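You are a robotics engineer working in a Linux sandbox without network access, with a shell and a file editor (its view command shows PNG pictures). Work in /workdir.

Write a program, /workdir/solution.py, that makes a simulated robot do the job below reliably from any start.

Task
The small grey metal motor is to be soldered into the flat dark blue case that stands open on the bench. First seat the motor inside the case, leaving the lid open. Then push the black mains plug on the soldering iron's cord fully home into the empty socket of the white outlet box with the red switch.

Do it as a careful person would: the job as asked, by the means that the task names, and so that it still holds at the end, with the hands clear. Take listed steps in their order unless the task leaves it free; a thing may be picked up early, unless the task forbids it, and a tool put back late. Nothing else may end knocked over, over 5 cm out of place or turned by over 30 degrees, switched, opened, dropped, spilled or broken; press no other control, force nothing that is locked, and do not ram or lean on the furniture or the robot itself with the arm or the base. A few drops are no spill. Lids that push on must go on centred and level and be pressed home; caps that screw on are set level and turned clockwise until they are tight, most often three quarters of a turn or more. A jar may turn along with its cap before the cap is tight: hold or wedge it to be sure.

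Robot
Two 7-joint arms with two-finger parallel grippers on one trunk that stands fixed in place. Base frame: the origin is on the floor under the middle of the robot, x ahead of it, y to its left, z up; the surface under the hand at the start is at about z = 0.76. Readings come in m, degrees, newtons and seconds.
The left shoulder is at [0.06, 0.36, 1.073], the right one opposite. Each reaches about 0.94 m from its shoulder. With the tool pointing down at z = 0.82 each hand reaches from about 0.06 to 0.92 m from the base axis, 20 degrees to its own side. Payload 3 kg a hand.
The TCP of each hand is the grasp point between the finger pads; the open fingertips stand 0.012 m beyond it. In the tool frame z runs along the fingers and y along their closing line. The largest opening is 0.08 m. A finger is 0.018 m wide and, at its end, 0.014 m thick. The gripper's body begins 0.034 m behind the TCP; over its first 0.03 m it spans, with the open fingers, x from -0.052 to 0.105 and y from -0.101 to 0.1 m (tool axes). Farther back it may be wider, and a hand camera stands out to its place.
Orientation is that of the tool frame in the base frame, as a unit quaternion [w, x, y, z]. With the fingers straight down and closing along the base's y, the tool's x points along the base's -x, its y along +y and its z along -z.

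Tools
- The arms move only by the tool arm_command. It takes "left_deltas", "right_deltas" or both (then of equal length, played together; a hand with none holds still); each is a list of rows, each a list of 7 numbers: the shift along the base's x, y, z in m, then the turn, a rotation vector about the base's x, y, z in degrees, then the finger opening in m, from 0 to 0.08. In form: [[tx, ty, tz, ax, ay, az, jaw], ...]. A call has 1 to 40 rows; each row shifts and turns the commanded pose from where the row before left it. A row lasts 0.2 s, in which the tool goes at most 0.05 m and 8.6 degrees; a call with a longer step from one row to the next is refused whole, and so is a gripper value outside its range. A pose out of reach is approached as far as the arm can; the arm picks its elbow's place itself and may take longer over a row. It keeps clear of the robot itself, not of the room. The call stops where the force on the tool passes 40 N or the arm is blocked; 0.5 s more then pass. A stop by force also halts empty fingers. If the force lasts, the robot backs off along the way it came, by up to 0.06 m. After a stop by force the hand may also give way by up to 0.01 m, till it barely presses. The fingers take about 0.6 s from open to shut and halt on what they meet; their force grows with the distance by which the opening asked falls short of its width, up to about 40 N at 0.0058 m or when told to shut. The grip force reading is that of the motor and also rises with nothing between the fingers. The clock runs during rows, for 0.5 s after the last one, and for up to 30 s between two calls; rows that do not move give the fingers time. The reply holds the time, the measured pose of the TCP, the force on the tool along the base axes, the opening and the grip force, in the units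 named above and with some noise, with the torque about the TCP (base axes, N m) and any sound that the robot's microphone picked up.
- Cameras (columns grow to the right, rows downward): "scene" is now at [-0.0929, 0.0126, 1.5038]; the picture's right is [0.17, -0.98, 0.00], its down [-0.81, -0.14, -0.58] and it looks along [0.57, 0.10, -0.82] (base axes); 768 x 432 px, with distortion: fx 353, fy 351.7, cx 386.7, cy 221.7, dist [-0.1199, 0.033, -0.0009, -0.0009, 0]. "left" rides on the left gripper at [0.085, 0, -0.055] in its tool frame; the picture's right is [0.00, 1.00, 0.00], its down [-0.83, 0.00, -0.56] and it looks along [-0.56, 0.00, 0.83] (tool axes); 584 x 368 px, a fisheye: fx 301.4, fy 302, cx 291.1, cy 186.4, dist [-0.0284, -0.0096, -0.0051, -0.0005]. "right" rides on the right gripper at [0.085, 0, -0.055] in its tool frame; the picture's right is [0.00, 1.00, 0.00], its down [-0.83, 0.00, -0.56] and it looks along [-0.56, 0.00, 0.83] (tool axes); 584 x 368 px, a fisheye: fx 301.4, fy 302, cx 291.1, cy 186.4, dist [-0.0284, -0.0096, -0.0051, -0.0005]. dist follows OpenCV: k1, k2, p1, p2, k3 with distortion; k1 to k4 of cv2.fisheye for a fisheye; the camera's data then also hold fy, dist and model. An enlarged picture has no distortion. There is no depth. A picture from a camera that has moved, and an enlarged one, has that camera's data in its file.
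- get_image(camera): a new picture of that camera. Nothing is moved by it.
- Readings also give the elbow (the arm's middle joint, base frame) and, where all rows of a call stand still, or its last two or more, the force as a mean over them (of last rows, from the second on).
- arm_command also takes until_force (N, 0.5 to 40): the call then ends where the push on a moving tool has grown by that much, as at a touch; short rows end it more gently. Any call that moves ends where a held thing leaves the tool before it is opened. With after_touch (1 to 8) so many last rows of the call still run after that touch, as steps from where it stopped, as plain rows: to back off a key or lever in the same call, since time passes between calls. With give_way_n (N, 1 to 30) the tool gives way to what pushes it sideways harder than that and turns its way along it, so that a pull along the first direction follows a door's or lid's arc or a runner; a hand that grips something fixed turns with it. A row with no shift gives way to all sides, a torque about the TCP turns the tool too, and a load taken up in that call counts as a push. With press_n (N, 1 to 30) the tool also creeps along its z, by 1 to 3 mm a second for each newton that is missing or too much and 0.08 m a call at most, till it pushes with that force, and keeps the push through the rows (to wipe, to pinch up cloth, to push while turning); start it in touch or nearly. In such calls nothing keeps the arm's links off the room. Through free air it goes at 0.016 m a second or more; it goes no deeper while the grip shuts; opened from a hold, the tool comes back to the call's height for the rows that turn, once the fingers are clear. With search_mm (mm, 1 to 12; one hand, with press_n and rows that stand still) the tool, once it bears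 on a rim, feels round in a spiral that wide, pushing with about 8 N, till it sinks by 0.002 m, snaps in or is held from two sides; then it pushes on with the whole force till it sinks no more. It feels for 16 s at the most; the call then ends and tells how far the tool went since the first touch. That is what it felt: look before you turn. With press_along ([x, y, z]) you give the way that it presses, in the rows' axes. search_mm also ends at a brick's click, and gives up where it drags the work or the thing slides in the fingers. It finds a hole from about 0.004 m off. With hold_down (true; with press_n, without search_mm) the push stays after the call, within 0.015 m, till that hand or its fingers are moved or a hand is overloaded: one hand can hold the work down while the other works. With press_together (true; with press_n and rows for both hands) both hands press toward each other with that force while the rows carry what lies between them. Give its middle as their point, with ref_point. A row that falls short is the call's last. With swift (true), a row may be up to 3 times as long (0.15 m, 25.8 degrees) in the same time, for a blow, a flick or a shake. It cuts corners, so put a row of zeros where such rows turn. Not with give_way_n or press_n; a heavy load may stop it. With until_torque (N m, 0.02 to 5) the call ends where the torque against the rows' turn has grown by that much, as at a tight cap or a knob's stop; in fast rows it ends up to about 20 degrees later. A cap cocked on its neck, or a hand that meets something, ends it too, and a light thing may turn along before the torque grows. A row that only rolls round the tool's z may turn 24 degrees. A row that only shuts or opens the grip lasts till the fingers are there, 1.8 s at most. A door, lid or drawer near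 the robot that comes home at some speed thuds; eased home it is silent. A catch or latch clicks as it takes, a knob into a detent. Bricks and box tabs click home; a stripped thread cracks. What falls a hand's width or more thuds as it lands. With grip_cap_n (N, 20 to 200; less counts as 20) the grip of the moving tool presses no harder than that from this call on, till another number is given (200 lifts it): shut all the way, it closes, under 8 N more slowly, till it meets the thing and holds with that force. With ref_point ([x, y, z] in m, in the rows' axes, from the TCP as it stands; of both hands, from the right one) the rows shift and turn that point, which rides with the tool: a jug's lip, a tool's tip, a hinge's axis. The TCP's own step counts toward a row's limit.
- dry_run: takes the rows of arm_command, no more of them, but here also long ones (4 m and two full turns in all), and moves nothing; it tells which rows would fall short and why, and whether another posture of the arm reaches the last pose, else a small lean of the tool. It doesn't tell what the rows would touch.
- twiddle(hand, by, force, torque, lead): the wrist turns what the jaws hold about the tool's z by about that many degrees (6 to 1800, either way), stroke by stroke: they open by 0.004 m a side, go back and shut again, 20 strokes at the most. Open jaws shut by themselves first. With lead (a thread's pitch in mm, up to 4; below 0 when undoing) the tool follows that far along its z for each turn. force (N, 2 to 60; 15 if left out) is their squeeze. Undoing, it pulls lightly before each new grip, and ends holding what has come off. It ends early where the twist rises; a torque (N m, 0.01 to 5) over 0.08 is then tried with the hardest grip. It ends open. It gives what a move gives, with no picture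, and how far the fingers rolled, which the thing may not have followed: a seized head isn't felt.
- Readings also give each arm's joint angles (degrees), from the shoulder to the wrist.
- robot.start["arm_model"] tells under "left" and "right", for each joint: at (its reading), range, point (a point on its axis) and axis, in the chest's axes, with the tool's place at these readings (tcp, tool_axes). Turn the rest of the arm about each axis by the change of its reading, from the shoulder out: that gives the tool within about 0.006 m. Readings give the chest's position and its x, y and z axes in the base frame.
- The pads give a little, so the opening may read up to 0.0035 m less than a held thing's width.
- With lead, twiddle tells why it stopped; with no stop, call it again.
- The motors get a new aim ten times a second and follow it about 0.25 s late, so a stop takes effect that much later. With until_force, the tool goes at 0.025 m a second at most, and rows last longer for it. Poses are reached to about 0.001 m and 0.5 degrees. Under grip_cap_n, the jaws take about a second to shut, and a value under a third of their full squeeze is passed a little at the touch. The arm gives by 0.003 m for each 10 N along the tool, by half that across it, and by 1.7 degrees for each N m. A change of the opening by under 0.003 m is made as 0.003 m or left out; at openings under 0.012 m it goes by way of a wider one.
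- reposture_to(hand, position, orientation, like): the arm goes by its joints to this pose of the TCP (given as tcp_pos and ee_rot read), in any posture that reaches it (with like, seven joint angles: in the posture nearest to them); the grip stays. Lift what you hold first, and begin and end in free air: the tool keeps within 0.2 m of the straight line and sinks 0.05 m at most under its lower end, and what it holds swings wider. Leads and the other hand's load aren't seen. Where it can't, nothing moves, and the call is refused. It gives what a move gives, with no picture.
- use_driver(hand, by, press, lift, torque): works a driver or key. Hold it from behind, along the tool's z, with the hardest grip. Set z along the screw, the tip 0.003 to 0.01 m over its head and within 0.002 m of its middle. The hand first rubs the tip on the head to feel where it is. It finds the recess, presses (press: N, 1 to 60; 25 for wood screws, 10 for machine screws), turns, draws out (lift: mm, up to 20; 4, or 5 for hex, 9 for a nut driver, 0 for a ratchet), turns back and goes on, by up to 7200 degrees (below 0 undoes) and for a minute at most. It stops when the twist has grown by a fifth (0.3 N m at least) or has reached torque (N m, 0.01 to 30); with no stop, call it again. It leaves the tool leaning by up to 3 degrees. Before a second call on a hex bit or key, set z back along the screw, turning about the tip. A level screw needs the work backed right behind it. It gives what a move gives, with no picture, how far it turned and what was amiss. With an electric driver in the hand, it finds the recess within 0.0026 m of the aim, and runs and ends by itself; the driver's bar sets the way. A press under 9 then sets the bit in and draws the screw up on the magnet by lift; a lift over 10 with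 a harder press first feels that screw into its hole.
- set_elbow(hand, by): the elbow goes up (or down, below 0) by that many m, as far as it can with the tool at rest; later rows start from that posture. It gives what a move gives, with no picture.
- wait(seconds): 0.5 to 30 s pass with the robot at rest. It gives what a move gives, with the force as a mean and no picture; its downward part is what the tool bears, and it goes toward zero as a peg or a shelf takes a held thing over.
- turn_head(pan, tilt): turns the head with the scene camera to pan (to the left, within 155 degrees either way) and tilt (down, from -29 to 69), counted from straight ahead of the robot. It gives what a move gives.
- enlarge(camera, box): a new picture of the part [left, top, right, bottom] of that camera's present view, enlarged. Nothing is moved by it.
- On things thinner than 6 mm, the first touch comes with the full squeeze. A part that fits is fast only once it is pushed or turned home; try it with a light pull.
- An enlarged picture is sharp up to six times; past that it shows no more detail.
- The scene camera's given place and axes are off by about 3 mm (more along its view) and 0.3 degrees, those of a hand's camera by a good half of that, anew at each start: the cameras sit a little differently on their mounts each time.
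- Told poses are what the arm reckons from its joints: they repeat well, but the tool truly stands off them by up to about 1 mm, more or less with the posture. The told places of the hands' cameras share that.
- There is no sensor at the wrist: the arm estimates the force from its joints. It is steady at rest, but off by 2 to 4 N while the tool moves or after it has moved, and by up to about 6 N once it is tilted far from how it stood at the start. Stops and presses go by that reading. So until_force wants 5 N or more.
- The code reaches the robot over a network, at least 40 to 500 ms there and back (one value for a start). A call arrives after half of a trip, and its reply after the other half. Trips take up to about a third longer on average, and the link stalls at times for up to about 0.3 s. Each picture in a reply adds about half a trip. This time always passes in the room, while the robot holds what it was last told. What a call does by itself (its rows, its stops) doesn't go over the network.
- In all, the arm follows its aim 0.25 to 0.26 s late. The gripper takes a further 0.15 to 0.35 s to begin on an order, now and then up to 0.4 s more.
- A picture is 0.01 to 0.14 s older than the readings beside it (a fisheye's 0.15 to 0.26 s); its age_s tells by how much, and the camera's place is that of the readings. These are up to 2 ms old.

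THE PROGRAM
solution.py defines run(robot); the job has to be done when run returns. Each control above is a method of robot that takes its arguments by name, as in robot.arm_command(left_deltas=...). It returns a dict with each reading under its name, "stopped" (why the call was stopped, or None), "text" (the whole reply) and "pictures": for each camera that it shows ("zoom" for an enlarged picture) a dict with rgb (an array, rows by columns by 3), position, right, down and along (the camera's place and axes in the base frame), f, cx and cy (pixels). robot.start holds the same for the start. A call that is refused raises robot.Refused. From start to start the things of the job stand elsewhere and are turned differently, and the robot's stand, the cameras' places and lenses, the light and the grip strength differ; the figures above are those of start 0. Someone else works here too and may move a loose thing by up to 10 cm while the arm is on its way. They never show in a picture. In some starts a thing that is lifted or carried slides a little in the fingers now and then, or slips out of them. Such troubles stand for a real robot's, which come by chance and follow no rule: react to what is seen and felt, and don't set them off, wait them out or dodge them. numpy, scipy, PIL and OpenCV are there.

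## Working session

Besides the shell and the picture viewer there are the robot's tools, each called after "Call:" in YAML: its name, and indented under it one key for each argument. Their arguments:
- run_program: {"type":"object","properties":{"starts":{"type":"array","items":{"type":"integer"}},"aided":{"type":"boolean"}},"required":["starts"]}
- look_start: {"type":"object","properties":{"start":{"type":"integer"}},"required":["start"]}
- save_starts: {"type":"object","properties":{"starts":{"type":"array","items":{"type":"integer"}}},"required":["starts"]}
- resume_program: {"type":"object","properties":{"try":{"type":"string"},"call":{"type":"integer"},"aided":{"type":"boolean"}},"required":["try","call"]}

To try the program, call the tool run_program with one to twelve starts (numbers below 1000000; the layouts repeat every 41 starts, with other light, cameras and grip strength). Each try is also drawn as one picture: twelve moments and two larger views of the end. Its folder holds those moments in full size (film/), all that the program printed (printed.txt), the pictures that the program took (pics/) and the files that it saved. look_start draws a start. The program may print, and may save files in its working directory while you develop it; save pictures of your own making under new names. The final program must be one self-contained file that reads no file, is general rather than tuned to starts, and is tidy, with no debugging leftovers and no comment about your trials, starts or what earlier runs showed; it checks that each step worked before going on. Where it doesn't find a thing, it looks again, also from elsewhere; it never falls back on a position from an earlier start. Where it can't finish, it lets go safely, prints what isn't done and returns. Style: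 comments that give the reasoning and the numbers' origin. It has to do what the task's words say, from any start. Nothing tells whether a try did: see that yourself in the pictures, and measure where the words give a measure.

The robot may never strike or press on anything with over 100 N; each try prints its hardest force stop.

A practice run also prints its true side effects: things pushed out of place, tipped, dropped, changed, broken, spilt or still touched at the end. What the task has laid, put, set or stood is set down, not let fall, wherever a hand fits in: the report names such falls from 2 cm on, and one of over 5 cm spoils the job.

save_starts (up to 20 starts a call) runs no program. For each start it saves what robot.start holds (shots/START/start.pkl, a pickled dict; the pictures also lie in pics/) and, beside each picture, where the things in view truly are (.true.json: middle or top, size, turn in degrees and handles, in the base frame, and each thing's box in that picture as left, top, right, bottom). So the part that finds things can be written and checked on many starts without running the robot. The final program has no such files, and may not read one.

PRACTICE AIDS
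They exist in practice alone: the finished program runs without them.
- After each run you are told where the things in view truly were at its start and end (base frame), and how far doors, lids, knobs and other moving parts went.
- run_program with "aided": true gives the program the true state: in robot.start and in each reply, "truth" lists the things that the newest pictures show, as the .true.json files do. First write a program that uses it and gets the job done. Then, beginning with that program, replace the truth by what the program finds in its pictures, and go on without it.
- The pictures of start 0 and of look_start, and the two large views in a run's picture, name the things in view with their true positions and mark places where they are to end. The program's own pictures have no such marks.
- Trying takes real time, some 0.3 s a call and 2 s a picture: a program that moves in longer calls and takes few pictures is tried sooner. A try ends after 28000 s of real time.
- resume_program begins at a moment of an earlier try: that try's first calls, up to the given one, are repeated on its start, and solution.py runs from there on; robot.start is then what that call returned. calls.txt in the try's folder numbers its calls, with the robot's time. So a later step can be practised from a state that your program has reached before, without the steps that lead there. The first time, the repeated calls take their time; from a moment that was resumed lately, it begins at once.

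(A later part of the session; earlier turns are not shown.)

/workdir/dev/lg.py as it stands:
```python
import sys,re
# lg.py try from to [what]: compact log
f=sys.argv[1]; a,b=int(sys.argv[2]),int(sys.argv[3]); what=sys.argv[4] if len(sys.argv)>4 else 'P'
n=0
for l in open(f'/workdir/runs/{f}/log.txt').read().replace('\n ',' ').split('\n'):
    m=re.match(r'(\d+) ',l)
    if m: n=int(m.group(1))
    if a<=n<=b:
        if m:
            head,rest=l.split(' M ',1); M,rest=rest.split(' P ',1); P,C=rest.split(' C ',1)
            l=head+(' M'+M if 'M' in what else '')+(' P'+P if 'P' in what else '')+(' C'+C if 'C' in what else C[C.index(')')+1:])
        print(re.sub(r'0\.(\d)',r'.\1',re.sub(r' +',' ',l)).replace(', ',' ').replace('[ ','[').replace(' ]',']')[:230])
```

Call:
run_program:
  starts: [188]
  aided: true

```text
start 188: the program ran to its end; ended at 263 s after 160 calls; force stops 1, the hardest at 42 N; side effects: none; picture: runs/084_start188/film.png
truly, at the start (base frame, m): small motor middle [0.326, 0.134, 0.77], turned 131.0 degrees; flat bit case middle [0.662, 0.207, 0.768], turned -31.0 degrees; soldering iron plug middle [0.682, 0.103, 0.781], turned 94.0 degrees; socket middle [0.935, 0.09, 0.79], turned -90.0 degrees; blue bottle cap middle [0.8, -0.245, 0.871], turned -90.0 degrees; steel parts dish middle [0.72, -0.13, 0.77], turned -90.0 degrees; alcohol bottle middle [0.8, -0.245, 0.818], turned -90.0 degrees; white solvent dish middle [0.64, -0.24, 0.777], turned -90.0 degrees; spliced stiff wire middle [0.822, -0.144, 0.763], turned -82.0 degrees; test lamp middle [0.89, -0.095, 0.784], turned -85.0 degrees; bit case lid middle [0.624, 0.23, 0.816], turned to 95.0 degrees (shut 0.0, open 95.0); bench outlet switch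 middle [0.936, 0.024, 0.796], turned to -12.0 degrees (shut -12.0, open 12.0); large screwdriver middle [0.76, 0.385, 0.771], turned -15.0 degrees; soldering iron cord middle [0.688, 0.379, 0.769]
truly, at the end (base frame, m): small motor middle [0.666, 0.204, 0.775], turned 149.0 degrees; flat bit case middle [0.662, 0.207, 0.768], turned -31.0 degrees; soldering iron plug middle [0.935, 0.09, 0.804], turned -90.0 degrees; socket middle [0.935, 0.09, 0.79], turned -90.0 degrees; bit case lid middle [0.624, 0.23, 0.816], turned to 95.0 degrees (shut 0.0, open 95.0); blue bottle cap middle [0.8, -0.245, 0.871], turned -90.0 degrees; soldering iron cord middle [0.736, 0.317, 0.772]; steel parts dish middle [0.72, -0.13, 0.77], turned -90.0 degrees; large screwdriver middle [0.76, 0.385, 0.771], turned -15.0 degrees; white solvent dish middle [0.64, -0.24, 0.777], turned -90.0 degrees; nipper handle middle [0.766, 0.39, 0.778], turned to 29.8 degrees (shut 0.0, open 30.0); alcohol bottle middle [0.8, -0.245, 0.818], turned -90.0 degrees; small screwdriver middle [0.783, 0.342, 0.767], turned -18.0 degrees; wire nippers middle [0.758, 0.437, 0.767], turned 6.0 degrees; spliced stiff wire middle [0.822, -0.144, 0.763], turned -82.0 degrees; red test probe middle [0.82, 0.419, 0.77], turned -138.0 degrees
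truly, parts that move: bit case lid turns from 0 (shut) to 95 (open) degrees: 95 at the start, 95 to 95 on the way, 95 at the end; bench outlet switch turns from -12 (shut) to 12 (open) degrees: -12 at the start, -12 to -12 on the way, -12 at the end; nipper handle turns from 0 (shut) to 30 (open) degrees: 29.8 at the start, 29.8 to 29.8 on the way, 29.8 at the end; tweezer leaf turns from 0 (shut) to 3 (open) degrees: 3.2 at the start, 3.2 to 3.2 on the way, 3.2 at the end; stand solder reel turns from -720 (shut) to 720 (open) degrees: 0 at the start, 0 to 0 on the way, 0 at the end; salvage drawer slides from 0 (shut) to 105 (open) mm: 0 at the start, 0 to 0 on the way, 0 at the end; sleeves drawer slides from 0 (shut) to 105 (open) mm: 0 at the start, 0 to 0 on the way, 0 at the end; cells drawer slides from 0 (shut) to 105 (open) mm: 0 at the start, 0 to 0 on the way, 0 at the end
Setback: stopped in row 6 (left hand): the held thing left the tool; the commanded pose is now the measured one
pushed 0.804 True; Done.
```

```bash
cd /workdir && cp dev/final_082.py solution.py; R=$(ls -d runs/*_start188 | tail -1); grep -n "!!" $R/log.txt | cut -c1-220; grep "push\|enter" $R/log.txt | cut -c1-100
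```

```text
25:!! 38 arm_command ['stopped in row 6 (left hand): the held thing left the tool; the commanded pose is now the measured one']
116:!! 144 arm_command ['stops so far: 1, the hardest at 42 N', 'stopped in row 4 (left hand): the force on the tool passed its limit at 42 N (the readings are from after the stop); the commanded pose is now the mea']
   enter 0.0 0.0063
   push [-3.7  2.2  6.5] [-0.02  0.09  0.35]
   push [0.2 0.  6.5] [ 0.23 -0.18  0.45]
   push [-2.   2.5 10.6] [0.13 0.09 0.4 ]
   push [-12.8   6.7  15.9] [ 0.13 -0.08  0.33]
   push [-8.4  6.5 18.7] [0.27 0.29 0.33]
   push [-2.2  2.2 19.1] [0.19 0.07 0.52]
   push [-12.6   4.5   4.7] [-0.07  0.08  0.4 ]
   pushed 1.0
```

```bash
cd /workdir && python3 dev/lg.py 084_start188 136 148 P | cut -c1-200; grep -l "passed its limit" runs/0[4-8]*/log.txt | while read f; do echo $f $(grep -c "^!!.*passed its limit" $f) $(grep -o "^!!.*passed its limit at [0-9]* N" $f | grep -o "at [0-9]* N$" | tr '\n' ' '); done
```

```text
136 228.2 l [.9248 .0895 .8396] [.4 47. -.2] [-.8 -3.3 -1.7] .0341 P([.935 .089 .826] -9.0 0) 95.0 
137 229.3 l [.9247 .0885 .8406] [-.1 47. -.2] [-.1 -2.3 -.1] .0341 P([.935 .088 .827] -9.0 0) 95.0 
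138 231.6 l [.925 .0897 .83] [-.1 47. .4] [-3.8 -.1 6.4] .0341 P([.935 .09 .816] -9.0 0) 95.0 enter .0 .0063 push [-3.7 2.2 6.5] [-.02 .09 .35]
139 233.0 l [.9249 .09 .8247] [-.1 47.3 .2] [.1 -2.3 6.4] .0341 P([.935 .09 .811] -9.0 0) 95.0 push [.2 0. 6.5] [.23 -.18 .45]
140 234.5 l [.9248 .09 .8233] [-0. 47.3 .3] [-2.1 .2 1.5] .0341 P([.935 .09 .81] -9.0 0) 95.0 push [-2. 2.5 1.6] [.13 .09 .4]
141 236.0 l [.925 .0896 .822] [0. 47.1 .4] [-12.9 4.4 15.8] .0341 P([.935 .09 .809] -9.0 1) 95.0 push [-12.8 6.7 15.9] [.13 -.08 .33]
142 237.5 l [.9248 .0898 .8185] [.1 47.5 .3] [-8.5 4.2 18.6] .0341 P([.935 .09 .805] -9.0 0) 95.0 push [-8.4 6.5 18.7] [.27 .29 .33]
143 238.9 l [.9248 .0899 .817] [-0. 47.6 0.] [-2.3 -.1 19.] .0341 P([.935 .09 .804] -9.0 0) 95.0 push [-2.2 2.2 19.1] [.19 .07 .52]
144 24.3 l [.925 .0899 .8171] [.2 47.1 .1] [-12.7 2.2 4.6] .0341 P([.935 .09 .804] -9.0 0) 95.0 stopped in row 4 (left hand): the force 
!! 144 arm_command ['stops so far: 1 the hardest at 42 N' 'stopped in row 4 (left hand): the force on the tool passed its limit at 42 N (the readings are from after the stop); the commanded pose is no
145 241.8 l [.9248 .0899 .8169] [0. 47.3 .1] [-.5 -2.5 .6] .0471 P([.935 .09 .804] -9.0 0) 95.0 
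146 243.9 l [.9171 .0921 .9096] [-0. 47.4 0.] [1.6 -3.3 -.1] .0471 P([.935 .09 .804] -9.0 0) 95.0 
# plug_in ended 7.0s
148 249.7 l [.6546 .3008 1.049] [90. -.3 .2] [-.9 -1.9 -.3] .0801 P([.935 .09 .804] -9.0 0) 95.0 
runs/064_start185/log.txt 1 at 46 N
runs/065_start185/log.txt 2 at 50 N at 51 N
runs/084_start188/log.txt 1 at 42 N
```

```bash
cd /workdir && cmp solution.py dev/final_082.py && cmp solution.py runs/083_start188/solution.py && echo same; grep -n -i "start [0-9]\|trial\|earlier run\|layout\|debug\|truth\|pickle\|open(\|imwrite\|sleep" solution.py; grep -n "print(" solution.py; python3 - <<'E'
import ast,re
s=open('/workdir/solution.py').read(); t=ast.parse(s)
names=[n.name for n in ast.walk(t) if isinstance(n,(ast.FunctionDef,ast.ClassDef))]
for n in t.body:
    if isinstance(n,ast.Assign):
        names+=[x.id for x in ast.walk(n.targets[0]) if isinstance(x,ast.Name)]
print('unused:',[n for n in names if len(re.findall(r'\b'+n+r'\b',s))<2])
E
```

```text
same
1922:                print(f"Setback: {setback}")
1928:        print("Not done, as last seen: " + "; ".join(left.values()) if left else "Done.")
unused: []
```

Call:
run_program:
  starts: [205,207,208,210,211,213,215,216,218,219]

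```text
start 205: the program ran to its end; ended at 395 s after 234 calls; force stops 0; side effects: none; picture: runs/085_start205/film.png
truly, at the start (base frame, m): small motor middle [0.346, -0.038, 0.77], turned 52.0 degrees; flat bit case middle [0.641, 0.039, 0.768], turned -93.0 degrees; soldering iron plug middle [0.57, 0.124, 0.781], turned 40.0 degrees; socket middle [0.885, 0.04, 0.79], turned -90.0 degrees; white solvent dish middle [0.59, -0.29, 0.777], turned -90.0 degrees; blue bottle cap middle [0.75, -0.295, 0.871], turned -90.0 degrees; steel parts dish middle [0.67, -0.18, 0.77], turned -90.0 degrees; soldering iron cord middle [0.589, 0.292, 0.765]; large screwdriver middle [0.71, 0.335, 0.771], turned -15.0 degrees; alcohol bottle middle [0.75, -0.295, 0.818], turned -90.0 degrees; nipper handle middle [0.715, 0.34, 0.778], turned to 29.8 degrees (shut 0.0, open 30.0); bit case lid middle [0.643, 0.083, 0.816], turned to 95.0 degrees (shut 0.0, open 95.0); spliced stiff wire middle [0.772, -0.194, 0.763], turned -82.0 degrees; wire nippers middle [0.708, 0.387, 0.767], turned 5.0 degrees; small screwdriver middle [0.733, 0.292, 0.767], turned -18.0 degrees; red test probe middle [0.77, 0.369, 0.77], turned -137.0 degrees
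truly, at the end (base frame, m): small motor middle [0.644, 0.061, 0.775], turned 176.0 degrees; flat bit case middle [0.642, 0.04, 0.768], turned -94.0 degrees; soldering iron plug middle [0.885, 0.04, 0.804], turned -90.0 degrees; socket middle [0.885, 0.04, 0.79], turned -90.0 degrees; blue bottle cap middle [0.75, -0.295, 0.871], turned -90.0 degrees; soldering iron cord middle [0.632, 0.274, 0.77]; bit case lid middle [0.645, 0.084, 0.816], turned to 95.0 degrees (shut 0.0, open 95.0); steel parts dish middle [0.67, -0.18, 0.77], turned -90.0 degrees; large screwdriver middle [0.71, 0.335, 0.771], turned -15.0 degrees; white solvent dish middle [0.59, -0.29, 0.777], turned -90.0 degrees; nipper handle middle [0.715, 0.34, 0.778], turned to 29.8 degrees (shut 0.0, open 30.0); alcohol bottle middle [0.75, -0.295, 0.818], turned -90.0 degrees; small screwdriver middle [0.733, 0.292, 0.767], turned -18.0 degrees; wire nippers middle [0.708, 0.387, 0.767], turned 5.0 degrees; spliced stiff wire middle [0.772, -0.194, 0.763], turned -82.0 degrees; red test probe middle [0.77, 0.369, 0.77], turned -137.0 degrees
truly, parts that move: nipper handle turns from 0 (shut) to 30 (open) degrees: 29.8 at the start, 29.8 to 29.8 on the way, 29.8 at the end; bit case lid turns from 0 (shut) to 95 (open) degrees: 95 at the start, 95 to 95 on the way, 95 at the end; tweezer leaf turns from 0 (shut) to 3 (open) degrees: 3.2 at the start, 3.2 to 3.2 on the way, 3.2 at the end; bench outlet switch turns from -12 (shut) to 12 (open) degrees: -12 at the start, -12 to -12 on the way, -12 at the end; cells drawer slides from 0 (shut) to 105 (open) mm: 0 at the start, 0 to 0 on the way, 0 at the end; capacitors drawer slides from 0 (shut) to 105 (open) mm: 0 at the start, 0 to 0 on the way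, 0 at the end; salvage drawer slides from 0 (shut) to 105 (open) mm: 0 at the start, 0 to 0 on the way, 0 at the end; relays drawer slides from 0 (shut) to 105 (open) mm: 0 at the start, 0 to 0 on the way, 0 at the end
Setback: stopped in row 16 (right hand): the held thing left the tool; the commanded pose is now the measured one
Setback: stopped in row 21 (right hand): the held thing left the tool; the commanded pose is now the measured one
Done.

start 207: the program ran to its end; ended at 263 s after 150 calls; force stops 0; side effects: none; picture: runs/085_start207/film.png
truly, at the start (base frame, m): small motor middle [0.378, 0.122, 0.77], turned -92.0 degrees; flat bit case middle [0.601, -0.035, 0.768], turned -5.0 degrees; soldering iron plug middle [0.752, 0.159, 0.781], turned 14.0 degrees; socket middle [0.885, 0.04, 0.79], turned -90.0 degrees; blue bottle cap middle [0.75, -0.295, 0.871], turned -90.0 degrees; large screwdriver middle [0.71, 0.335, 0.771], turned -15.0 degrees; soldering iron cord middle [0.612, 0.29, 0.765]; nipper handle middle [0.715, 0.34, 0.778], turned to 29.8 degrees (shut 0.0, open 30.0); wire nippers middle [0.708, 0.387, 0.767], turned 5.0 degrees; small screwdriver middle [0.733, 0.292, 0.767], turned -18.0 degrees; alcohol bottle middle [0.75, -0.295, 0.818], turned -90.0 degrees; red test probe middle [0.77, 0.368, 0.77], turned -137.0 degrees; white solvent dish middle [0.59, -0.29, 0.777], turned -90.0 degrees; black test probe middle [0.759, 0.439, 0.766], turned 10.0 degrees; steel parts dish middle [0.67, -0.18, 0.77], turned -90.0 degrees; red meter plug middle [0.781, 0.492, 0.793], turned -87.0 degrees
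truly, at the end (base frame, m): small motor middle [0.599, -0.033, 0.774], turned 176.0 degrees; flat bit case middle [0.601, -0.035, 0.768], turned -5.0 degrees; soldering iron plug middle [0.885, 0.04, 0.804], turned -90.0 degrees; socket middle [0.885, 0.04, 0.79], turned -90.0 degrees; blue bottle cap middle [0.75, -0.295, 0.871], turned -90.0 degrees; bit case lid middle [0.557, -0.031, 0.816], turned to 95.0 degrees (shut 0.0, open 95.0); soldering iron cord middle [0.62, 0.272, 0.769]; steel parts dish middle [0.67, -0.18, 0.77], turned -90.0 degrees; large screwdriver middle [0.71, 0.335, 0.771], turned -15.0 degrees; white solvent dish middle [0.59, -0.29, 0.777], turned -90.0 degrees; nipper handle middle [0.715, 0.34, 0.778], turned to 29.8 degrees (shut 0.0, open 30.0); alcohol bottle middle [0.75, -0.295, 0.818], turned -90.0 degrees; small screwdriver middle [0.733, 0.292, 0.767], turned -18.0 degrees; wire nippers middle [0.708, 0.387, 0.767], turned 5.0 degrees; spliced stiff wire middle [0.772, -0.194, 0.763], turned -82.0 degrees; red test probe middle [0.77, 0.368, 0.77], turned -137.0 degrees
truly, parts that move: nipper handle turns from 0 (shut) to 30 (open) degrees: 29.8 at the start, 29.8 to 29.8 on the way, 29.8 at the end; tweezer leaf turns from 0 (shut) to 3 (open) degrees: 3.2 at the start, 3.2 to 3.2 on the way, 3.2 at the end; iron temperature wheel turns from -125 (shut) to 125 (open) degrees: 25 at the start, 25 to 25 on the way, 25 at the end; bit case lid turns from 0 (shut) to 95 (open) degrees: 95 at the start, 95 to 95 on the way, 95 at the end; bench outlet switch turns from -12 (shut) to 12 (open) degrees: -12 at the start, -12 to -12 on the way, -12 at the end; stand solder reel turns from -720 (shut) to 720 (open) degrees: 0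 at the start, 0 to 0 on the way, 0 at the end; salvage drawer slides from 0 (shut) to 105 (open) mm: 0 at the start, 0 to 0 on the way, 0 at the end; cells drawer slides from 0 (shut) to 105 (open) mm: 0 at the start, 0 to 0 on the way, 0 at the end
Setback: the motor isn't where it was
Done.

start 208: the program ran to its end; ended at 305 s after 151 calls; force stops 0; side effects: none; picture: runs/085_start208/film.png
truly, at the start (base frame, m): small motor middle [0.41, -0.085, 0.77], turned 134.0 degrees; flat bit case middle [0.543, 0.12, 0.768], turned -107.0 degrees; soldering iron plug middle [0.68, 0.006, 0.781], turned -123.0 degrees; socket middle [0.885, 0.04, 0.79], turned -90.0 degrees; bit case lid middle [0.556, 0.162, 0.816], turned to 95.0 degrees (shut 0.0, open 95.0); blue bottle cap middle [0.75, -0.295, 0.871], turned -90.0 degrees; soldering iron cord middle [0.594, 0.283, 0.765]; large screwdriver middle [0.71, 0.335, 0.771], turned -15.0 degrees; white solvent dish middle [0.59, -0.29, 0.777], turned -90.0 degrees; alcohol bottle middle [0.75, -0.295, 0.818], turned -90.0 degrees; steel parts dish middle [0.67, -0.18, 0.77], turned -90.0 degrees; nipper handle middle [0.715, 0.34, 0.778], turned to 29.8 degrees (shut 0.0, open 30.0); wire nippers middle [0.708, 0.387, 0.767], turned 5.0 degrees; small screwdriver middle [0.733, 0.292, 0.767], turned -18.0 degrees; spliced stiff wire middle [0.772, -0.194, 0.763], turned -82.0 degrees; test lamp middle [0.84, -0.145, 0.784], turned -85.0 degrees
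truly, at the end (base frame, m): small motor middle [0.539, 0.116, 0.774], turned 163.0 degrees; flat bit case middle [0.543, 0.12, 0.768], turned -107.0 degrees; soldering iron plug middle [0.885, 0.04, 0.804], turned -90.0 degrees; socket middle [0.885, 0.04, 0.79], turned -90.0 degrees; bit case lid middle [0.556, 0.162, 0.816], turned to 95.0 degrees (shut 0.0, open 95.0); blue bottle cap middle [0.75, -0.295, 0.871], turned -90.0 degrees; soldering iron cord middle [0.625, 0.288, 0.767]; steel parts dish middle [0.67, -0.18, 0.77], turned -90.0 degrees; large screwdriver middle [0.71, 0.335, 0.771], turned -15.0 degrees; white solvent dish middle [0.59, -0.29, 0.777], turned -90.0 degrees; nipper handle middle [0.715, 0.34, 0.778], turned to 29.8 degrees (shut 0.0, open 30.0); alcohol bottle middle [0.75, -0.295, 0.818], turned -90.0 degrees; small screwdriver middle [0.733, 0.292, 0.767], turned -18.0 degrees; spliced stiff wire middle [0.772, -0.194, 0.763], turned -82.0 degrees; wire nippers middle [0.708, 0.387, 0.767], turned 5.0 degrees; red test probe middle [0.77, 0.368, 0.77], turned -137.0 degrees
truly, parts that move: bit case lid turns from 0 (shut) to 95 (open) degrees: 95 at the start, 95 to 95 on the way, 95 at the end; nipper handle turns from 0 (shut) to 30 (open) degrees: 29.8 at the start, 29.8 to 29.8 on the way, 29.8 at the end; iron temperature wheel turns from -125 (shut) to 125 (open) degrees: 25 at the start, 25 to 25 on the way, 25 at the end; tweezer leaf turns from 0 (shut) to 3 (open) degrees: 3.2 at the start, 3.2 to 3.2 on the way, 3.2 at the end; bench outlet switch turns from -12 (shut) to 12 (open) degrees: -12 at the start, -12 to -12 on the way, -12 at the end; stand solder reel turns from -720 (shut) to 720 (open) degrees: 0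 at the start, 0 to 0 on the way, 0 at the end; cells drawer slides from 0 (shut) to 105 (open) mm: 0 at the start, 0 to 0 on the way, 0 at the end; salvage drawer slides from 0 (shut) to 105 (open) mm: 0 at the start, 0 to 0 on the way, 0 at the end
Setback: stopped in row 15 (right hand): the held thing left the tool; the commanded pose is now the measured one
Done.

start 210: the program ran to its end; ended at 258 s after 125 calls; force stops 0; side effects: none; picture: runs/085_start210/film.png
truly, at the start (base frame, m): small motor middle [0.563, 0.2, 0.771], turned -81.0 degrees; flat bit case middle [0.598, 0.115, 0.768], turned 99.0 degrees; soldering iron plug middle [0.705, -0.01, 0.781], turned 1.0 degrees; socket middle [0.885, 0.04, 0.79], turned -90.0 degrees; soldering iron cord middle [0.596, 0.257, 0.765]; large screwdriver middle [0.71, 0.335, 0.771], turned -15.0 degrees; blue bottle cap middle [0.75, -0.295, 0.871], turned -90.0 degrees; bit case lid middle [0.605, 0.072, 0.816], turned to 95.0 degrees (shut 0.0, open 95.0); steel parts dish middle [0.67, -0.18, 0.77], turned -90.0 degrees; white solvent dish middle [0.59, -0.29, 0.777], turned -90.0 degrees; nipper handle middle [0.715, 0.34, 0.778], turned to 29.8 degrees (shut 0.0, open 30.0); wire nippers middle [0.708, 0.387, 0.767], turned 5.0 degrees; small screwdriver middle [0.733, 0.292, 0.767], turned -18.0 degrees; alcohol bottle middle [0.75, -0.295, 0.818], turned -90.0 degrees; spliced stiff wire middle [0.772, -0.194, 0.763], turned -82.0 degrees; red test probe middle [0.77, 0.369, 0.77], turned -137.0 degrees
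truly, at the end (base frame, m): small motor middle [0.596, 0.126, 0.775], turned 99.0 degrees; flat bit case middle [0.598, 0.115, 0.768], turned 99.0 degrees; soldering iron plug middle [0.885, 0.04, 0.804], turned -90.0 degrees; socket middle [0.885, 0.04, 0.79], turned -90.0 degrees; blue bottle cap middle [0.75, -0.295, 0.871], turned -90.0 degrees; soldering iron cord middle [0.623, 0.274, 0.768]; steel parts dish middle [0.67, -0.18, 0.77], turned -90.0 degrees; bit case lid middle [0.605, 0.072, 0.816], turned to 95.0 degrees (shut 0.0, open 95.0); large screwdriver middle [0.71, 0.335, 0.771], turned -15.0 degrees; white solvent dish middle [0.59, -0.29, 0.777], turned -90.0 degrees; nipper handle middle [0.715, 0.34, 0.778], turned to 29.8 degrees (shut 0.0, open 30.0); alcohol bottle middle [0.75, -0.295, 0.818], turned -90.0 degrees; small screwdriver middle [0.733, 0.292, 0.767], turned -18.0 degrees; spliced stiff wire middle [0.772, -0.194, 0.763], turned -82.0 degrees; wire nippers middle [0.708, 0.387, 0.767], turned 5.0 degrees; red test probe middle [0.77, 0.369, 0.77], turned -137.0 degrees
truly, parts that move: bit case lid turns from 0 (shut) to 95 (open) degrees: 95 at the start, 95 to 95 on the way, 95 at the end; nipper handle turns from 0 (shut) to 30 (open) degrees: 29.8 at the start, 29.8 to 29.8 on the way, 29.8 at the end; tweezer leaf turns from 0 (shut) to 3 (open) degrees: 3.2 at the start, 3.2 to 3.2 on the way, 3.2 at the end; iron temperature wheel turns from -125 (shut) to 125 (open) degrees: 25 at the start, 25 to 25 on the way, 25 at the end; bench outlet switch turns from -12 (shut) to 12 (open) degrees: -12 at the start, -12 to -12 on the way, -12 at the end; stand solder reel turns from -720 (shut) to 720 (open) degrees: 0 at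 the start, 0 to 0 on the way, 0 at the end; cells drawer slides from 0 (shut) to 105 (open) mm: 0 at the start, 0 to 0 on the way, 0 at the end; salvage drawer slides from 0 (shut) to 105 (open) mm: 0 at the start, 0 to 0 on the way, 0 at the end
Done.

start 211: the program ran to its end; ended at 236 s after 149 calls; force stops 0; side effects: none; picture: runs/085_start211/film.png
truly, at the start (base frame, m): small motor middle [0.418, 0.036, 0.77], turned -72.0 degrees; flat bit case middle [0.67, -0.024, 0.768], turned 55.0 degrees; soldering iron plug middle [0.748, -0.127, 0.781], turned -121.0 degrees; socket middle [0.885, -0.01, 0.79], turned -90.0 degrees; blue bottle cap middle [0.75, -0.345, 0.871], turned -90.0 degrees; white solvent dish middle [0.59, -0.34, 0.777], turned -90.0 degrees; soldering iron cord middle [0.605, 0.21, 0.765]; alcohol bottle middle [0.75, -0.345, 0.818], turned -90.0 degrees; large screwdriver middle [0.71, 0.285, 0.771], turned -15.0 degrees; steel parts dish middle [0.67, -0.23, 0.77], turned -90.0 degrees; small screwdriver middle [0.733, 0.242, 0.767], turned -18.0 degrees; nipper handle middle [0.715, 0.29, 0.778], turned to 29.8 degrees (shut 0.0, open 30.0); wire nippers middle [0.708, 0.337, 0.767], turned 5.0 degrees; bit case lid middle [0.645, -0.06, 0.816], turned to 95.0 degrees (shut 0.0, open 95.0); spliced stiff wire middle [0.772, -0.244, 0.763], turned -82.0 degrees; red test probe middle [0.77, 0.318, 0.77], turned -137.0 degrees
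truly, at the end (base frame, m): small motor middle [0.668, -0.025, 0.775], turned -125.0 degrees; flat bit case middle [0.67, -0.024, 0.768], turned 55.0 degrees; soldering iron plug middle [0.885, -0.01, 0.804], turned -90.0 degrees; socket middle [0.885, -0.01, 0.79], turned -90.0 degrees; blue bottle cap middle [0.75, -0.345, 0.871], turned -90.0 degrees; bit case lid middle [0.645, -0.06, 0.816], turned to 95.0 degrees (shut 0.0, open 95.0); soldering iron cord middle [0.623, 0.235, 0.767]; steel parts dish middle [0.67, -0.23, 0.77], turned -90.0 degrees; large screwdriver middle [0.71, 0.285, 0.771], turned -15.0 degrees; white solvent dish middle [0.59, -0.34, 0.777], turned -90.0 degrees; nipper handle middle [0.715, 0.29, 0.778], turned to 29.8 degrees (shut 0.0, open 30.0); alcohol bottle middle [0.75, -0.345, 0.818], turned -90.0 degrees; small screwdriver middle [0.733, 0.242, 0.767], turned -18.0 degrees; wire nippers middle [0.708, 0.337, 0.767], turned 5.0 degrees; spliced stiff wire middle [0.772, -0.244, 0.763], turned -82.0 degrees; red test probe middle [0.77, 0.318, 0.77], turned -137.0 degrees
truly, parts that move: nipper handle turns from 0 (shut) to 30 (open) degrees: 29.8 at the start, 29.8 to 29.8 on the way, 29.8 at the end; bit case lid turns from 0 (shut) to 95 (open) degrees: 95 at the start, 95 to 95 on the way, 95 at the end; iron temperature wheel turns from -125 (shut) to 125 (open) degrees: 25 at the start, 25 to 25 on the way, 25 at the end; bench outlet switch turns from -12 (shut) to 12 (open) degrees: -12 at the start, -12 to -12 on the way, -12 at the end; tweezer leaf turns from 0 (shut) to 3 (open) degrees: 3.2 at the start, 3.2 to 3.2 on the way, 3.2 at the end; cells drawer slides from 0 (shut) to 105 (open) mm: 0 at the start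, 0 to 0 on the way, 0 at the end; capacitors drawer slides from 0 (shut) to 105 (open) mm: 0 at the start, 0 to 0 on the way, 0 at the end; salvage drawer slides from 0 (shut) to 105 (open) mm: 0 at the start, 0 to 0 on the way, 0 at the end
Done.

start 213: the program ran to its end; ended at 203 s after 115 calls; force stops 0; side effects: none; picture: runs/085_start213/film.png
truly, at the start (base frame, m): small motor middle [0.676, 0.219, 0.77], turned 176.0 degrees; flat bit case middle [0.571, 0.004, 0.768], turned 169.0 degrees; soldering iron plug middle [0.659, 0.088, 0.781], turned 145.0 degrees; socket middle [0.885, 0.09, 0.79], turned -90.0 degrees; bit case lid middle [0.614, -0.005, 0.816], turned to 95.0 degrees (shut 0.0, open 95.0); blue bottle cap middle [0.75, -0.245, 0.871], turned -90.0 degrees; steel parts dish middle [0.67, -0.13, 0.77], turned -90.0 degrees; white solvent dish middle [0.59, -0.24, 0.777], turned -90.0 degrees; alcohol bottle middle [0.75, -0.245, 0.818], turned -90.0 degrees; soldering iron cord middle [0.607, 0.347, 0.765]; large screwdriver middle [0.71, 0.385, 0.771], turned -15.0 degrees; spliced stiff wire middle [0.772, -0.144, 0.763], turned -82.0 degrees; nipper handle middle [0.716, 0.39, 0.778], turned to 29.8 degrees (shut 0.0, open 30.0); small screwdriver middle [0.733, 0.342, 0.767], turned -18.0 degrees; wire nippers middle [0.708, 0.437, 0.767], turned 5.0 degrees; test lamp middle [0.84, -0.095, 0.784], turned -85.0 degrees
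truly, at the end (base frame, m): small motor middle [0.575, 0.009, 0.775], turned -10.0 degrees; flat bit case middle [0.571, 0.004, 0.768], turned 169.0 degrees; soldering iron plug middle [0.885, 0.09, 0.804], turned -90.0 degrees; socket middle [0.885, 0.09, 0.79], turned -90.0 degrees; blue bottle cap middle [0.75, -0.245, 0.871], turned -90.0 degrees; bit case lid middle [0.614, -0.005, 0.816], turned to 95.0 degrees (shut 0.0, open 95.0); soldering iron cord middle [0.627, 0.313, 0.773]; steel parts dish middle [0.67, -0.13, 0.77], turned -90.0 degrees; large screwdriver middle [0.71, 0.385, 0.771], turned -15.0 degrees; white solvent dish middle [0.59, -0.24, 0.777], turned -90.0 degrees; nipper handle middle [0.716, 0.39, 0.778], turned to 29.8 degrees (shut 0.0, open 30.0); alcohol bottle middle [0.75, -0.245, 0.818], turned -90.0 degrees; small screwdriver middle [0.733, 0.342, 0.767], turned -18.0 degrees; spliced stiff wire middle [0.772, -0.144, 0.763], turned -82.0 degrees; wire nippers middle [0.708, 0.437, 0.767], turned 5.0 degrees; red test probe middle [0.77, 0.418, 0.77], turned -138.0 degrees
truly, parts that move: bit case lid turns from 0 (shut) to 95 (open) degrees: 95 at the start, 95 to 95 on the way, 95 at the end; nipper handle turns from 0 (shut) to 30 (open) degrees: 29.8 at the start, 29.8 to 29.8 on the way, 29.8 at the end; iron temperature wheel turns from -125 (shut) to 125 (open) degrees: 25 at the start, 25 to 25 on the way, 25 at the end; bench outlet switch turns from -12 (shut) to 12 (open) degrees: -12 at the start, -12 to -12 on the way, -12 at the end; stand solder reel turns from -720 (shut) to 720 (open) degrees: 0 at the start, 0 to 0 on the way, 0 at the end; salvage drawer slides from 0 (shut) to 105 (open) mm: 0 at the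 start, 0 to 0 on the way, 0 at the end; sleeves drawer slides from 0 (shut) to 105 (open) mm: 0 at the start, 0 to 0 on the way, 0 at the end; cells drawer slides from 0 (shut) to 105 (open) mm: 0 at the start, 0 to 0 on the way, 0 at the end
Done.

start 215: the program ran to its end; ended at 219 s after 140 calls; force stops 0; side effects: none; picture: runs/085_start215/film.png
truly, at the start (base frame, m): small motor middle [0.591, 0.185, 0.77], turned -171.0 degrees; flat bit case middle [0.653, 0.002, 0.768], turned -83.0 degrees; soldering iron plug middle [0.608, 0.13, 0.781], turned 4.0 degrees; socket middle [0.885, 0.04, 0.79], turned -90.0 degrees; blue bottle cap middle [0.75, -0.295, 0.871], turned -90.0 degrees; white solvent dish middle [0.59, -0.29, 0.777], turned -90.0 degrees; steel parts dish middle [0.67, -0.18, 0.77], turned -90.0 degrees; alcohol bottle middle [0.75, -0.295, 0.818], turned -90.0 degrees; bit case lid middle [0.648, 0.045, 0.816], turned to 95.0 degrees (shut 0.0, open 95.0); large screwdriver middle [0.71, 0.335, 0.771], turned -15.0 degrees; spliced stiff wire middle [0.772, -0.194, 0.763], turned -82.0 degrees; soldering iron cord middle [0.588, 0.283, 0.765]; nipper handle middle [0.715, 0.34, 0.778], turned to 29.8 degrees (shut 0.0, open 30.0); wire nippers middle [0.708, 0.387, 0.767], turned 5.0 degrees; test lamp middle [0.84, -0.145, 0.784], turned -85.0 degrees; small screwdriver middle [0.733, 0.292, 0.767], turned -18.0 degrees
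truly, at the end (base frame, m): small motor middle [0.653, -0.007, 0.774], turned 8.0 degrees; flat bit case middle [0.653, 0.002, 0.768], turned -83.0 degrees; soldering iron plug middle [0.885, 0.04, 0.804], turned -90.0 degrees; socket middle [0.885, 0.04, 0.79], turned -90.0 degrees; blue bottle cap middle [0.75, -0.295, 0.871], turned -90.0 degrees; soldering iron cord middle [0.639, 0.269, 0.767]; steel parts dish middle [0.67, -0.18, 0.77], turned -90.0 degrees; large screwdriver middle [0.71, 0.335, 0.771], turned -15.0 degrees; white solvent dish middle [0.59, -0.29, 0.777], turned -90.0 degrees; nipper handle middle [0.716, 0.34, 0.778], turned to 29.8 degrees (shut 0.0, open 30.0); alcohol bottle middle [0.75, -0.295, 0.818], turned -90.0 degrees; small screwdriver middle [0.733, 0.292, 0.767], turned -18.0 degrees; bit case lid middle [0.648, 0.045, 0.816], turned to 95.0 degrees (shut 0.0, open 95.0); spliced stiff wire middle [0.772, -0.194, 0.763], turned -82.0 degrees; wire nippers middle [0.708, 0.387, 0.767], turned 5.0 degrees; red test probe middle [0.77, 0.368, 0.77], turned -138.0 degrees
truly, parts that move: bit case lid turns from 0 (shut) to 95 (open) degrees: 95 at the start, 95 to 95 on the way, 95 at the end; nipper handle turns from 0 (shut) to 30 (open) degrees: 29.8 at the start, 29.8 to 29.8 on the way, 29.8 at the end; tweezer leaf turns from 0 (shut) to 3 (open) degrees: 3.2 at the start, 3.2 to 3.2 on the way, 3.2 at the end; bench outlet switch turns from -12 (shut) to 12 (open) degrees: -12 at the start, -12 to -12 on the way, -12 at the end; stand solder reel turns from -720 (shut) to 720 (open) degrees: 0 at the start, 0 to 0 on the way, 0 at the end; cells drawer slides from 0 (shut) to 105 (open) mm: 0 at the start, 0 to 0 on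 the way, 0 at the end; salvage drawer slides from 0 (shut) to 105 (open) mm: 0 at the start, 0 to 0 on the way, 0 at the end; resistors drawer slides from 0 (shut) to 105 (open) mm: 0 at the start, 0 to 0 on the way, 0 at the end
Done.

start 216: the program ran to its end; ended at 289 s after 183 calls; force stops 0; side effects: none; picture: runs/085_start216/film.png
truly, at the start (base frame, m): small motor middle [0.377, -0.005, 0.77], turned 73.0 degrees; flat bit case middle [0.638, 0.152, 0.768], turned -91.0 degrees; soldering iron plug middle [0.682, 0.062, 0.781], turned 155.0 degrees; socket middle [0.885, 0.04, 0.79], turned -90.0 degrees; blue bottle cap middle [0.75, -0.295, 0.871], turned -90.0 degrees; steel parts dish middle [0.67, -0.18, 0.77], turned -90.0 degrees; alcohol bottle middle [0.75, -0.295, 0.818], turned -90.0 degrees; spliced stiff wire middle [0.772, -0.194, 0.763], turned -82.0 degrees; white solvent dish middle [0.59, -0.29, 0.777], turned -90.0 degrees; bit case lid middle [0.639, 0.196, 0.816], turned to 95.0 degrees (shut 0.0, open 95.0); soldering iron cord middle [0.611, 0.307, 0.765]; test lamp middle [0.84, -0.145, 0.784], turned -85.0 degrees; large screwdriver middle [0.71, 0.335, 0.771], turned -15.0 degrees; bench outlet switch middle [0.886, -0.026, 0.796], turned to -12.0 degrees (shut -12.0, open 12.0); nipper handle middle [0.715, 0.34, 0.778], turned to 29.8 degrees (shut 0.0, open 30.0); wire nippers middle [0.708, 0.387, 0.767], turned 5.0 degrees
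truly, at the end (base frame, m): small motor middle [0.636, 0.148, 0.774], turned 89.0 degrees; flat bit case middle [0.638, 0.152, 0.768], turned -91.0 degrees; soldering iron plug middle [0.885, 0.04, 0.804], turned -90.0 degrees; socket middle [0.885, 0.04, 0.79], turned -90.0 degrees; bit case lid middle [0.639, 0.196, 0.816], turned to 95.0 degrees (shut 0.0, open 95.0); blue bottle cap middle [0.75, -0.295, 0.871], turned -90.0 degrees; soldering iron cord middle [0.641, 0.269, 0.773]; steel parts dish middle [0.67, -0.18, 0.77], turned -90.0 degrees; large screwdriver middle [0.71, 0.335, 0.771], turned -15.0 degrees; white solvent dish middle [0.59, -0.29, 0.777], turned -90.0 degrees; nipper handle middle [0.715, 0.34, 0.778], turned to 29.8 degrees (shut 0.0, open 30.0); alcohol bottle middle [0.75, -0.295, 0.818], turned -90.0 degrees; small screwdriver middle [0.733, 0.292, 0.767], turned -18.0 degrees; spliced stiff wire middle [0.772, -0.194, 0.763], turned -82.0 degrees; wire nippers middle [0.708, 0.387, 0.767], turned 5.0 degrees; red test probe middle [0.77, 0.369, 0.77], turned -137.0 degrees
truly, parts that move: bit case lid turns from 0 (shut) to 95 (open) degrees: 95 at the start, 95 to 95 on the way, 95 at the end; bench outlet switch turns from -12 (shut) to 12 (open) degrees: -12 at the start, -12 to -12 on the way, -12 at the end; nipper handle turns from 0 (shut) to 30 (open) degrees: 29.8 at the start, 29.8 to 29.8 on the way, 29.8 at the end; tweezer leaf turns from 0 (shut) to 3 (open) degrees: 3.2 at the start, 3.2 to 3.2 on the way, 3.2 at the end; stand solder reel turns from -720 (shut) to 720 (open) degrees: 0 at the start, 0 to 0 on the way, 0 at the end; salvage drawer slides from 0 (shut) to 105 (open) mm: 0 at the start, 0 to 0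 on the way, 0 at the end; cells drawer slides from 0 (shut) to 105 (open) mm: 0 at the start, 0 to 0 on the way, 0 at the end; resistors drawer slides from 0 (shut) to 105 (open) mm: 0 at the start, 0 to 0 on the way, 0 at the end
Setback: stopped in row 3 (right hand): the held thing left the tool; the commanded pose is now the measured one
Setback: stopped in row 3 (right hand): the held thing left the tool; the commanded pose is now the measured one
Done.

start 218: the program ran to its end; ended at 271 s after 154 calls; force stops 0; side effects: none; picture: runs/085_start218/film.png
truly, at the start (base frame, m): small motor middle [0.361, 0.098, 0.77], turned 40.0 degrees; flat bit case middle [0.575, 0.021, 0.768], turned 64.0 degrees; soldering iron plug middle [0.692, 0.072, 0.781], turned 76.0 degrees; socket middle [0.885, 0.04, 0.79], turned -90.0 degrees; blue bottle cap middle [0.75, -0.295, 0.871], turned -90.0 degrees; steel parts dish middle [0.67, -0.18, 0.77], turned -90.0 degrees; alcohol bottle middle [0.75, -0.295, 0.818], turned -90.0 degrees; bit case lid middle [0.556, -0.019, 0.816], turned to 95.0 degrees (shut 0.0, open 95.0); white solvent dish middle [0.59, -0.29, 0.777], turned -90.0 degrees; spliced stiff wire middle [0.772, -0.194, 0.763], turned -82.0 degrees; large screwdriver middle [0.71, 0.335, 0.771], turned -15.0 degrees; test lamp middle [0.84, -0.145, 0.784], turned -85.0 degrees; soldering iron cord middle [0.614, 0.295, 0.765]; nipper handle middle [0.715, 0.34, 0.778], turned to 29.8 degrees (shut 0.0, open 30.0); wire nippers middle [0.708, 0.387, 0.767], turned 5.0 degrees; small screwdriver middle [0.733, 0.292, 0.767], turned -18.0 degrees
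truly, at the end (base frame, m): small motor middle [0.573, 0.018, 0.775], turned -116.0 degrees; flat bit case middle [0.575, 0.021, 0.768], turned 64.0 degrees; soldering iron plug middle [0.885, 0.04, 0.804], turned -90.0 degrees; socket middle [0.885, 0.04, 0.79], turned -90.0 degrees; blue bottle cap middle [0.75, -0.295, 0.871], turned -90.0 degrees; bit case lid middle [0.556, -0.019, 0.816], turned to 95.0 degrees (shut 0.0, open 95.0); soldering iron cord middle [0.628, 0.261, 0.768]; steel parts dish middle [0.67, -0.18, 0.77], turned -90.0 degrees; large screwdriver middle [0.71, 0.335, 0.771], turned -15.0 degrees; white solvent dish middle [0.59, -0.29, 0.777], turned -90.0 degrees; nipper handle middle [0.715, 0.34, 0.778], turned to 29.8 degrees (shut 0.0, open 30.0); alcohol bottle middle [0.75, -0.295, 0.818], turned -90.0 degrees; small screwdriver middle [0.733, 0.292, 0.767], turned -18.0 degrees; spliced stiff wire middle [0.772, -0.194, 0.763], turned -82.0 degrees; wire nippers middle [0.708, 0.387, 0.767], turned 5.0 degrees; red test probe middle [0.77, 0.368, 0.77], turned -137.0 degrees
truly, parts that move: bit case lid turns from 0 (shut) to 95 (open) degrees: 95 at the start, 95 to 95 on the way, 95 at the end; nipper handle turns from 0 (shut) to 30 (open) degrees: 29.8 at the start, 29.8 to 29.8 on the way, 29.8 at the end; tweezer leaf turns from 0 (shut) to 3 (open) degrees: 3.2 at the start, 3.2 to 3.2 on the way, 3.2 at the end; iron temperature wheel turns from -125 (shut) to 125 (open) degrees: 25 at the start, 25 to 25 on the way, 25 at the end; bench outlet switch turns from -12 (shut) to 12 (open) degrees: -12 at the start, -12 to -12 on the way, -12 at the end; stand solder reel turns from -720 (shut) to 720 (open) degrees: 0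 at the start, 0 to 0 on the way, 0 at the end; salvage drawer slides from 0 (shut) to 105 (open) mm: 0 at the start, 0 to 0 on the way, 0 at the end; cells drawer slides from 0 (shut) to 105 (open) mm: 0 at the start, 0 to 0 on the way, 0 at the end
Setback: the motor isn't where it was
Done.

start 219: the program ran to its end; ended at 216 s after 143 calls; force stops 0; side effects: none; picture: runs/085_start219/film.png
truly, at the start (base frame, m): small motor middle [0.374, 0.117, 0.77], turned -155.0 degrees; flat bit case middle [0.675, -0.202, 0.768], turned -128.0 degrees; soldering iron plug middle [0.688, -0.067, 0.781], turned 179.0 degrees; socket middle [0.885, -0.16, 0.79], turned -90.0 degrees; large screwdriver middle [0.71, 0.135, 0.771], turned -15.0 degrees; soldering iron cord middle [0.601, 0.102, 0.764]; nipper handle middle [0.715, 0.14, 0.778], turned to 29.8 degrees (shut 0.0, open 30.0); wire nippers middle [0.708, 0.187, 0.767], turned 5.0 degrees; small screwdriver middle [0.733, 0.092, 0.767], turned -18.0 degrees; bit case lid middle [0.702, -0.168, 0.816], turned to 95.0 degrees (shut 0.0, open 95.0); steel parts dish middle [0.67, -0.38, 0.77], turned -90.0 degrees; red test probe middle [0.77, 0.168, 0.77], turned -137.0 degrees; blue bottle cap middle [0.75, -0.495, 0.871], turned -90.0 degrees; black test probe middle [0.759, 0.239, 0.766], turned 10.0 degrees; white solvent dish middle [0.59, -0.49, 0.777], turned -90.0 degrees; old toothbrush middle [0.793, 0.154, 0.767], turned -37.0 degrees
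truly, at the end (base frame, m): small motor middle [0.672, -0.206, 0.774], turned -129.0 degrees; flat bit case middle [0.675, -0.202, 0.768], turned -128.0 degrees; soldering iron plug middle [0.885, -0.16, 0.804], turned -90.0 degrees; socket middle [0.885, -0.16, 0.79], turned -90.0 degrees; blue bottle cap middle [0.75, -0.495, 0.871], turned -90.0 degrees; soldering iron cord middle [0.641, 0.079, 0.766]; steel parts dish middle [0.67, -0.38, 0.77], turned -90.0 degrees; large screwdriver middle [0.71, 0.135, 0.771], turned -15.0 degrees; white solvent dish middle [0.59, -0.49, 0.777], turned -90.0 degrees; nipper handle middle [0.715, 0.14, 0.778], turned to 29.8 degrees (shut 0.0, open 30.0); alcohol bottle middle [0.75, -0.495, 0.818], turned -90.0 degrees; small screwdriver middle [0.733, 0.092, 0.767], turned -18.0 degrees; bit case lid middle [0.702, -0.168, 0.816], turned to 95.0 degrees (shut 0.0, open 95.0); wire nippers middle [0.708, 0.187, 0.767], turned 5.0 degrees; spliced stiff wire middle [0.772, -0.394, 0.763], turned -82.0 degrees; red test probe middle [0.77, 0.168, 0.77], turned -137.0 degrees
truly, parts that move: nipper handle turns from 0 (shut) to 30 (open) degrees: 29.8 at the start, 29.8 to 29.8 on the way, 29.8 at the end; bit case lid turns from 0 (shut) to 95 (open) degrees: 95 at the start, 95 to 95 on the way, 95 at the end; bench outlet switch turns from -12 (shut) to 12 (open) degrees: -12 at the start, -12 to -12 on the way, -12 at the end; iron temperature wheel turns from -125 (shut) to 125 (open) degrees: 25 at the start, 25 to 25 on the way, 25 at the end; tweezer leaf turns from 0 (shut) to 3 (open) degrees: 3.2 at the start, 3.2 to 3.2 on the way, 3.2 at the end; stand solder reel turns from -720 (shut) to 720 (open) degrees: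 0 at the start, 0 to 0 on the way, 0 at the end; parts box lid turns from 0 (shut) to 110 (open) degrees: 91 at the start, 91 to 91 on the way, 91 at the end
Setback: the motor isn't where it was
Done.
```

```bash
cd /workdir && cmp solution.py dev/final_082.py && echo final-in-place; ls -d runs/08[235]_start* | wc -l; echo tries-with-slip $(grep -l "left the tool" runs/08[235]_start*/printed.txt | wc -l) slips $(cat runs/08[235]_start*/printed.txt | grep -c "left the tool"); cat runs/08[235]_start*/printed.txt | grep -v "left the tool" | sort | uniq -c
```

```text
final-in-place
30
tries-with-slip 13 slips 21
     30 Done.
      7 Setback: the motor isn't where it was
      1 Setback: the plug can't be brought to an angle that reaches the socket
```

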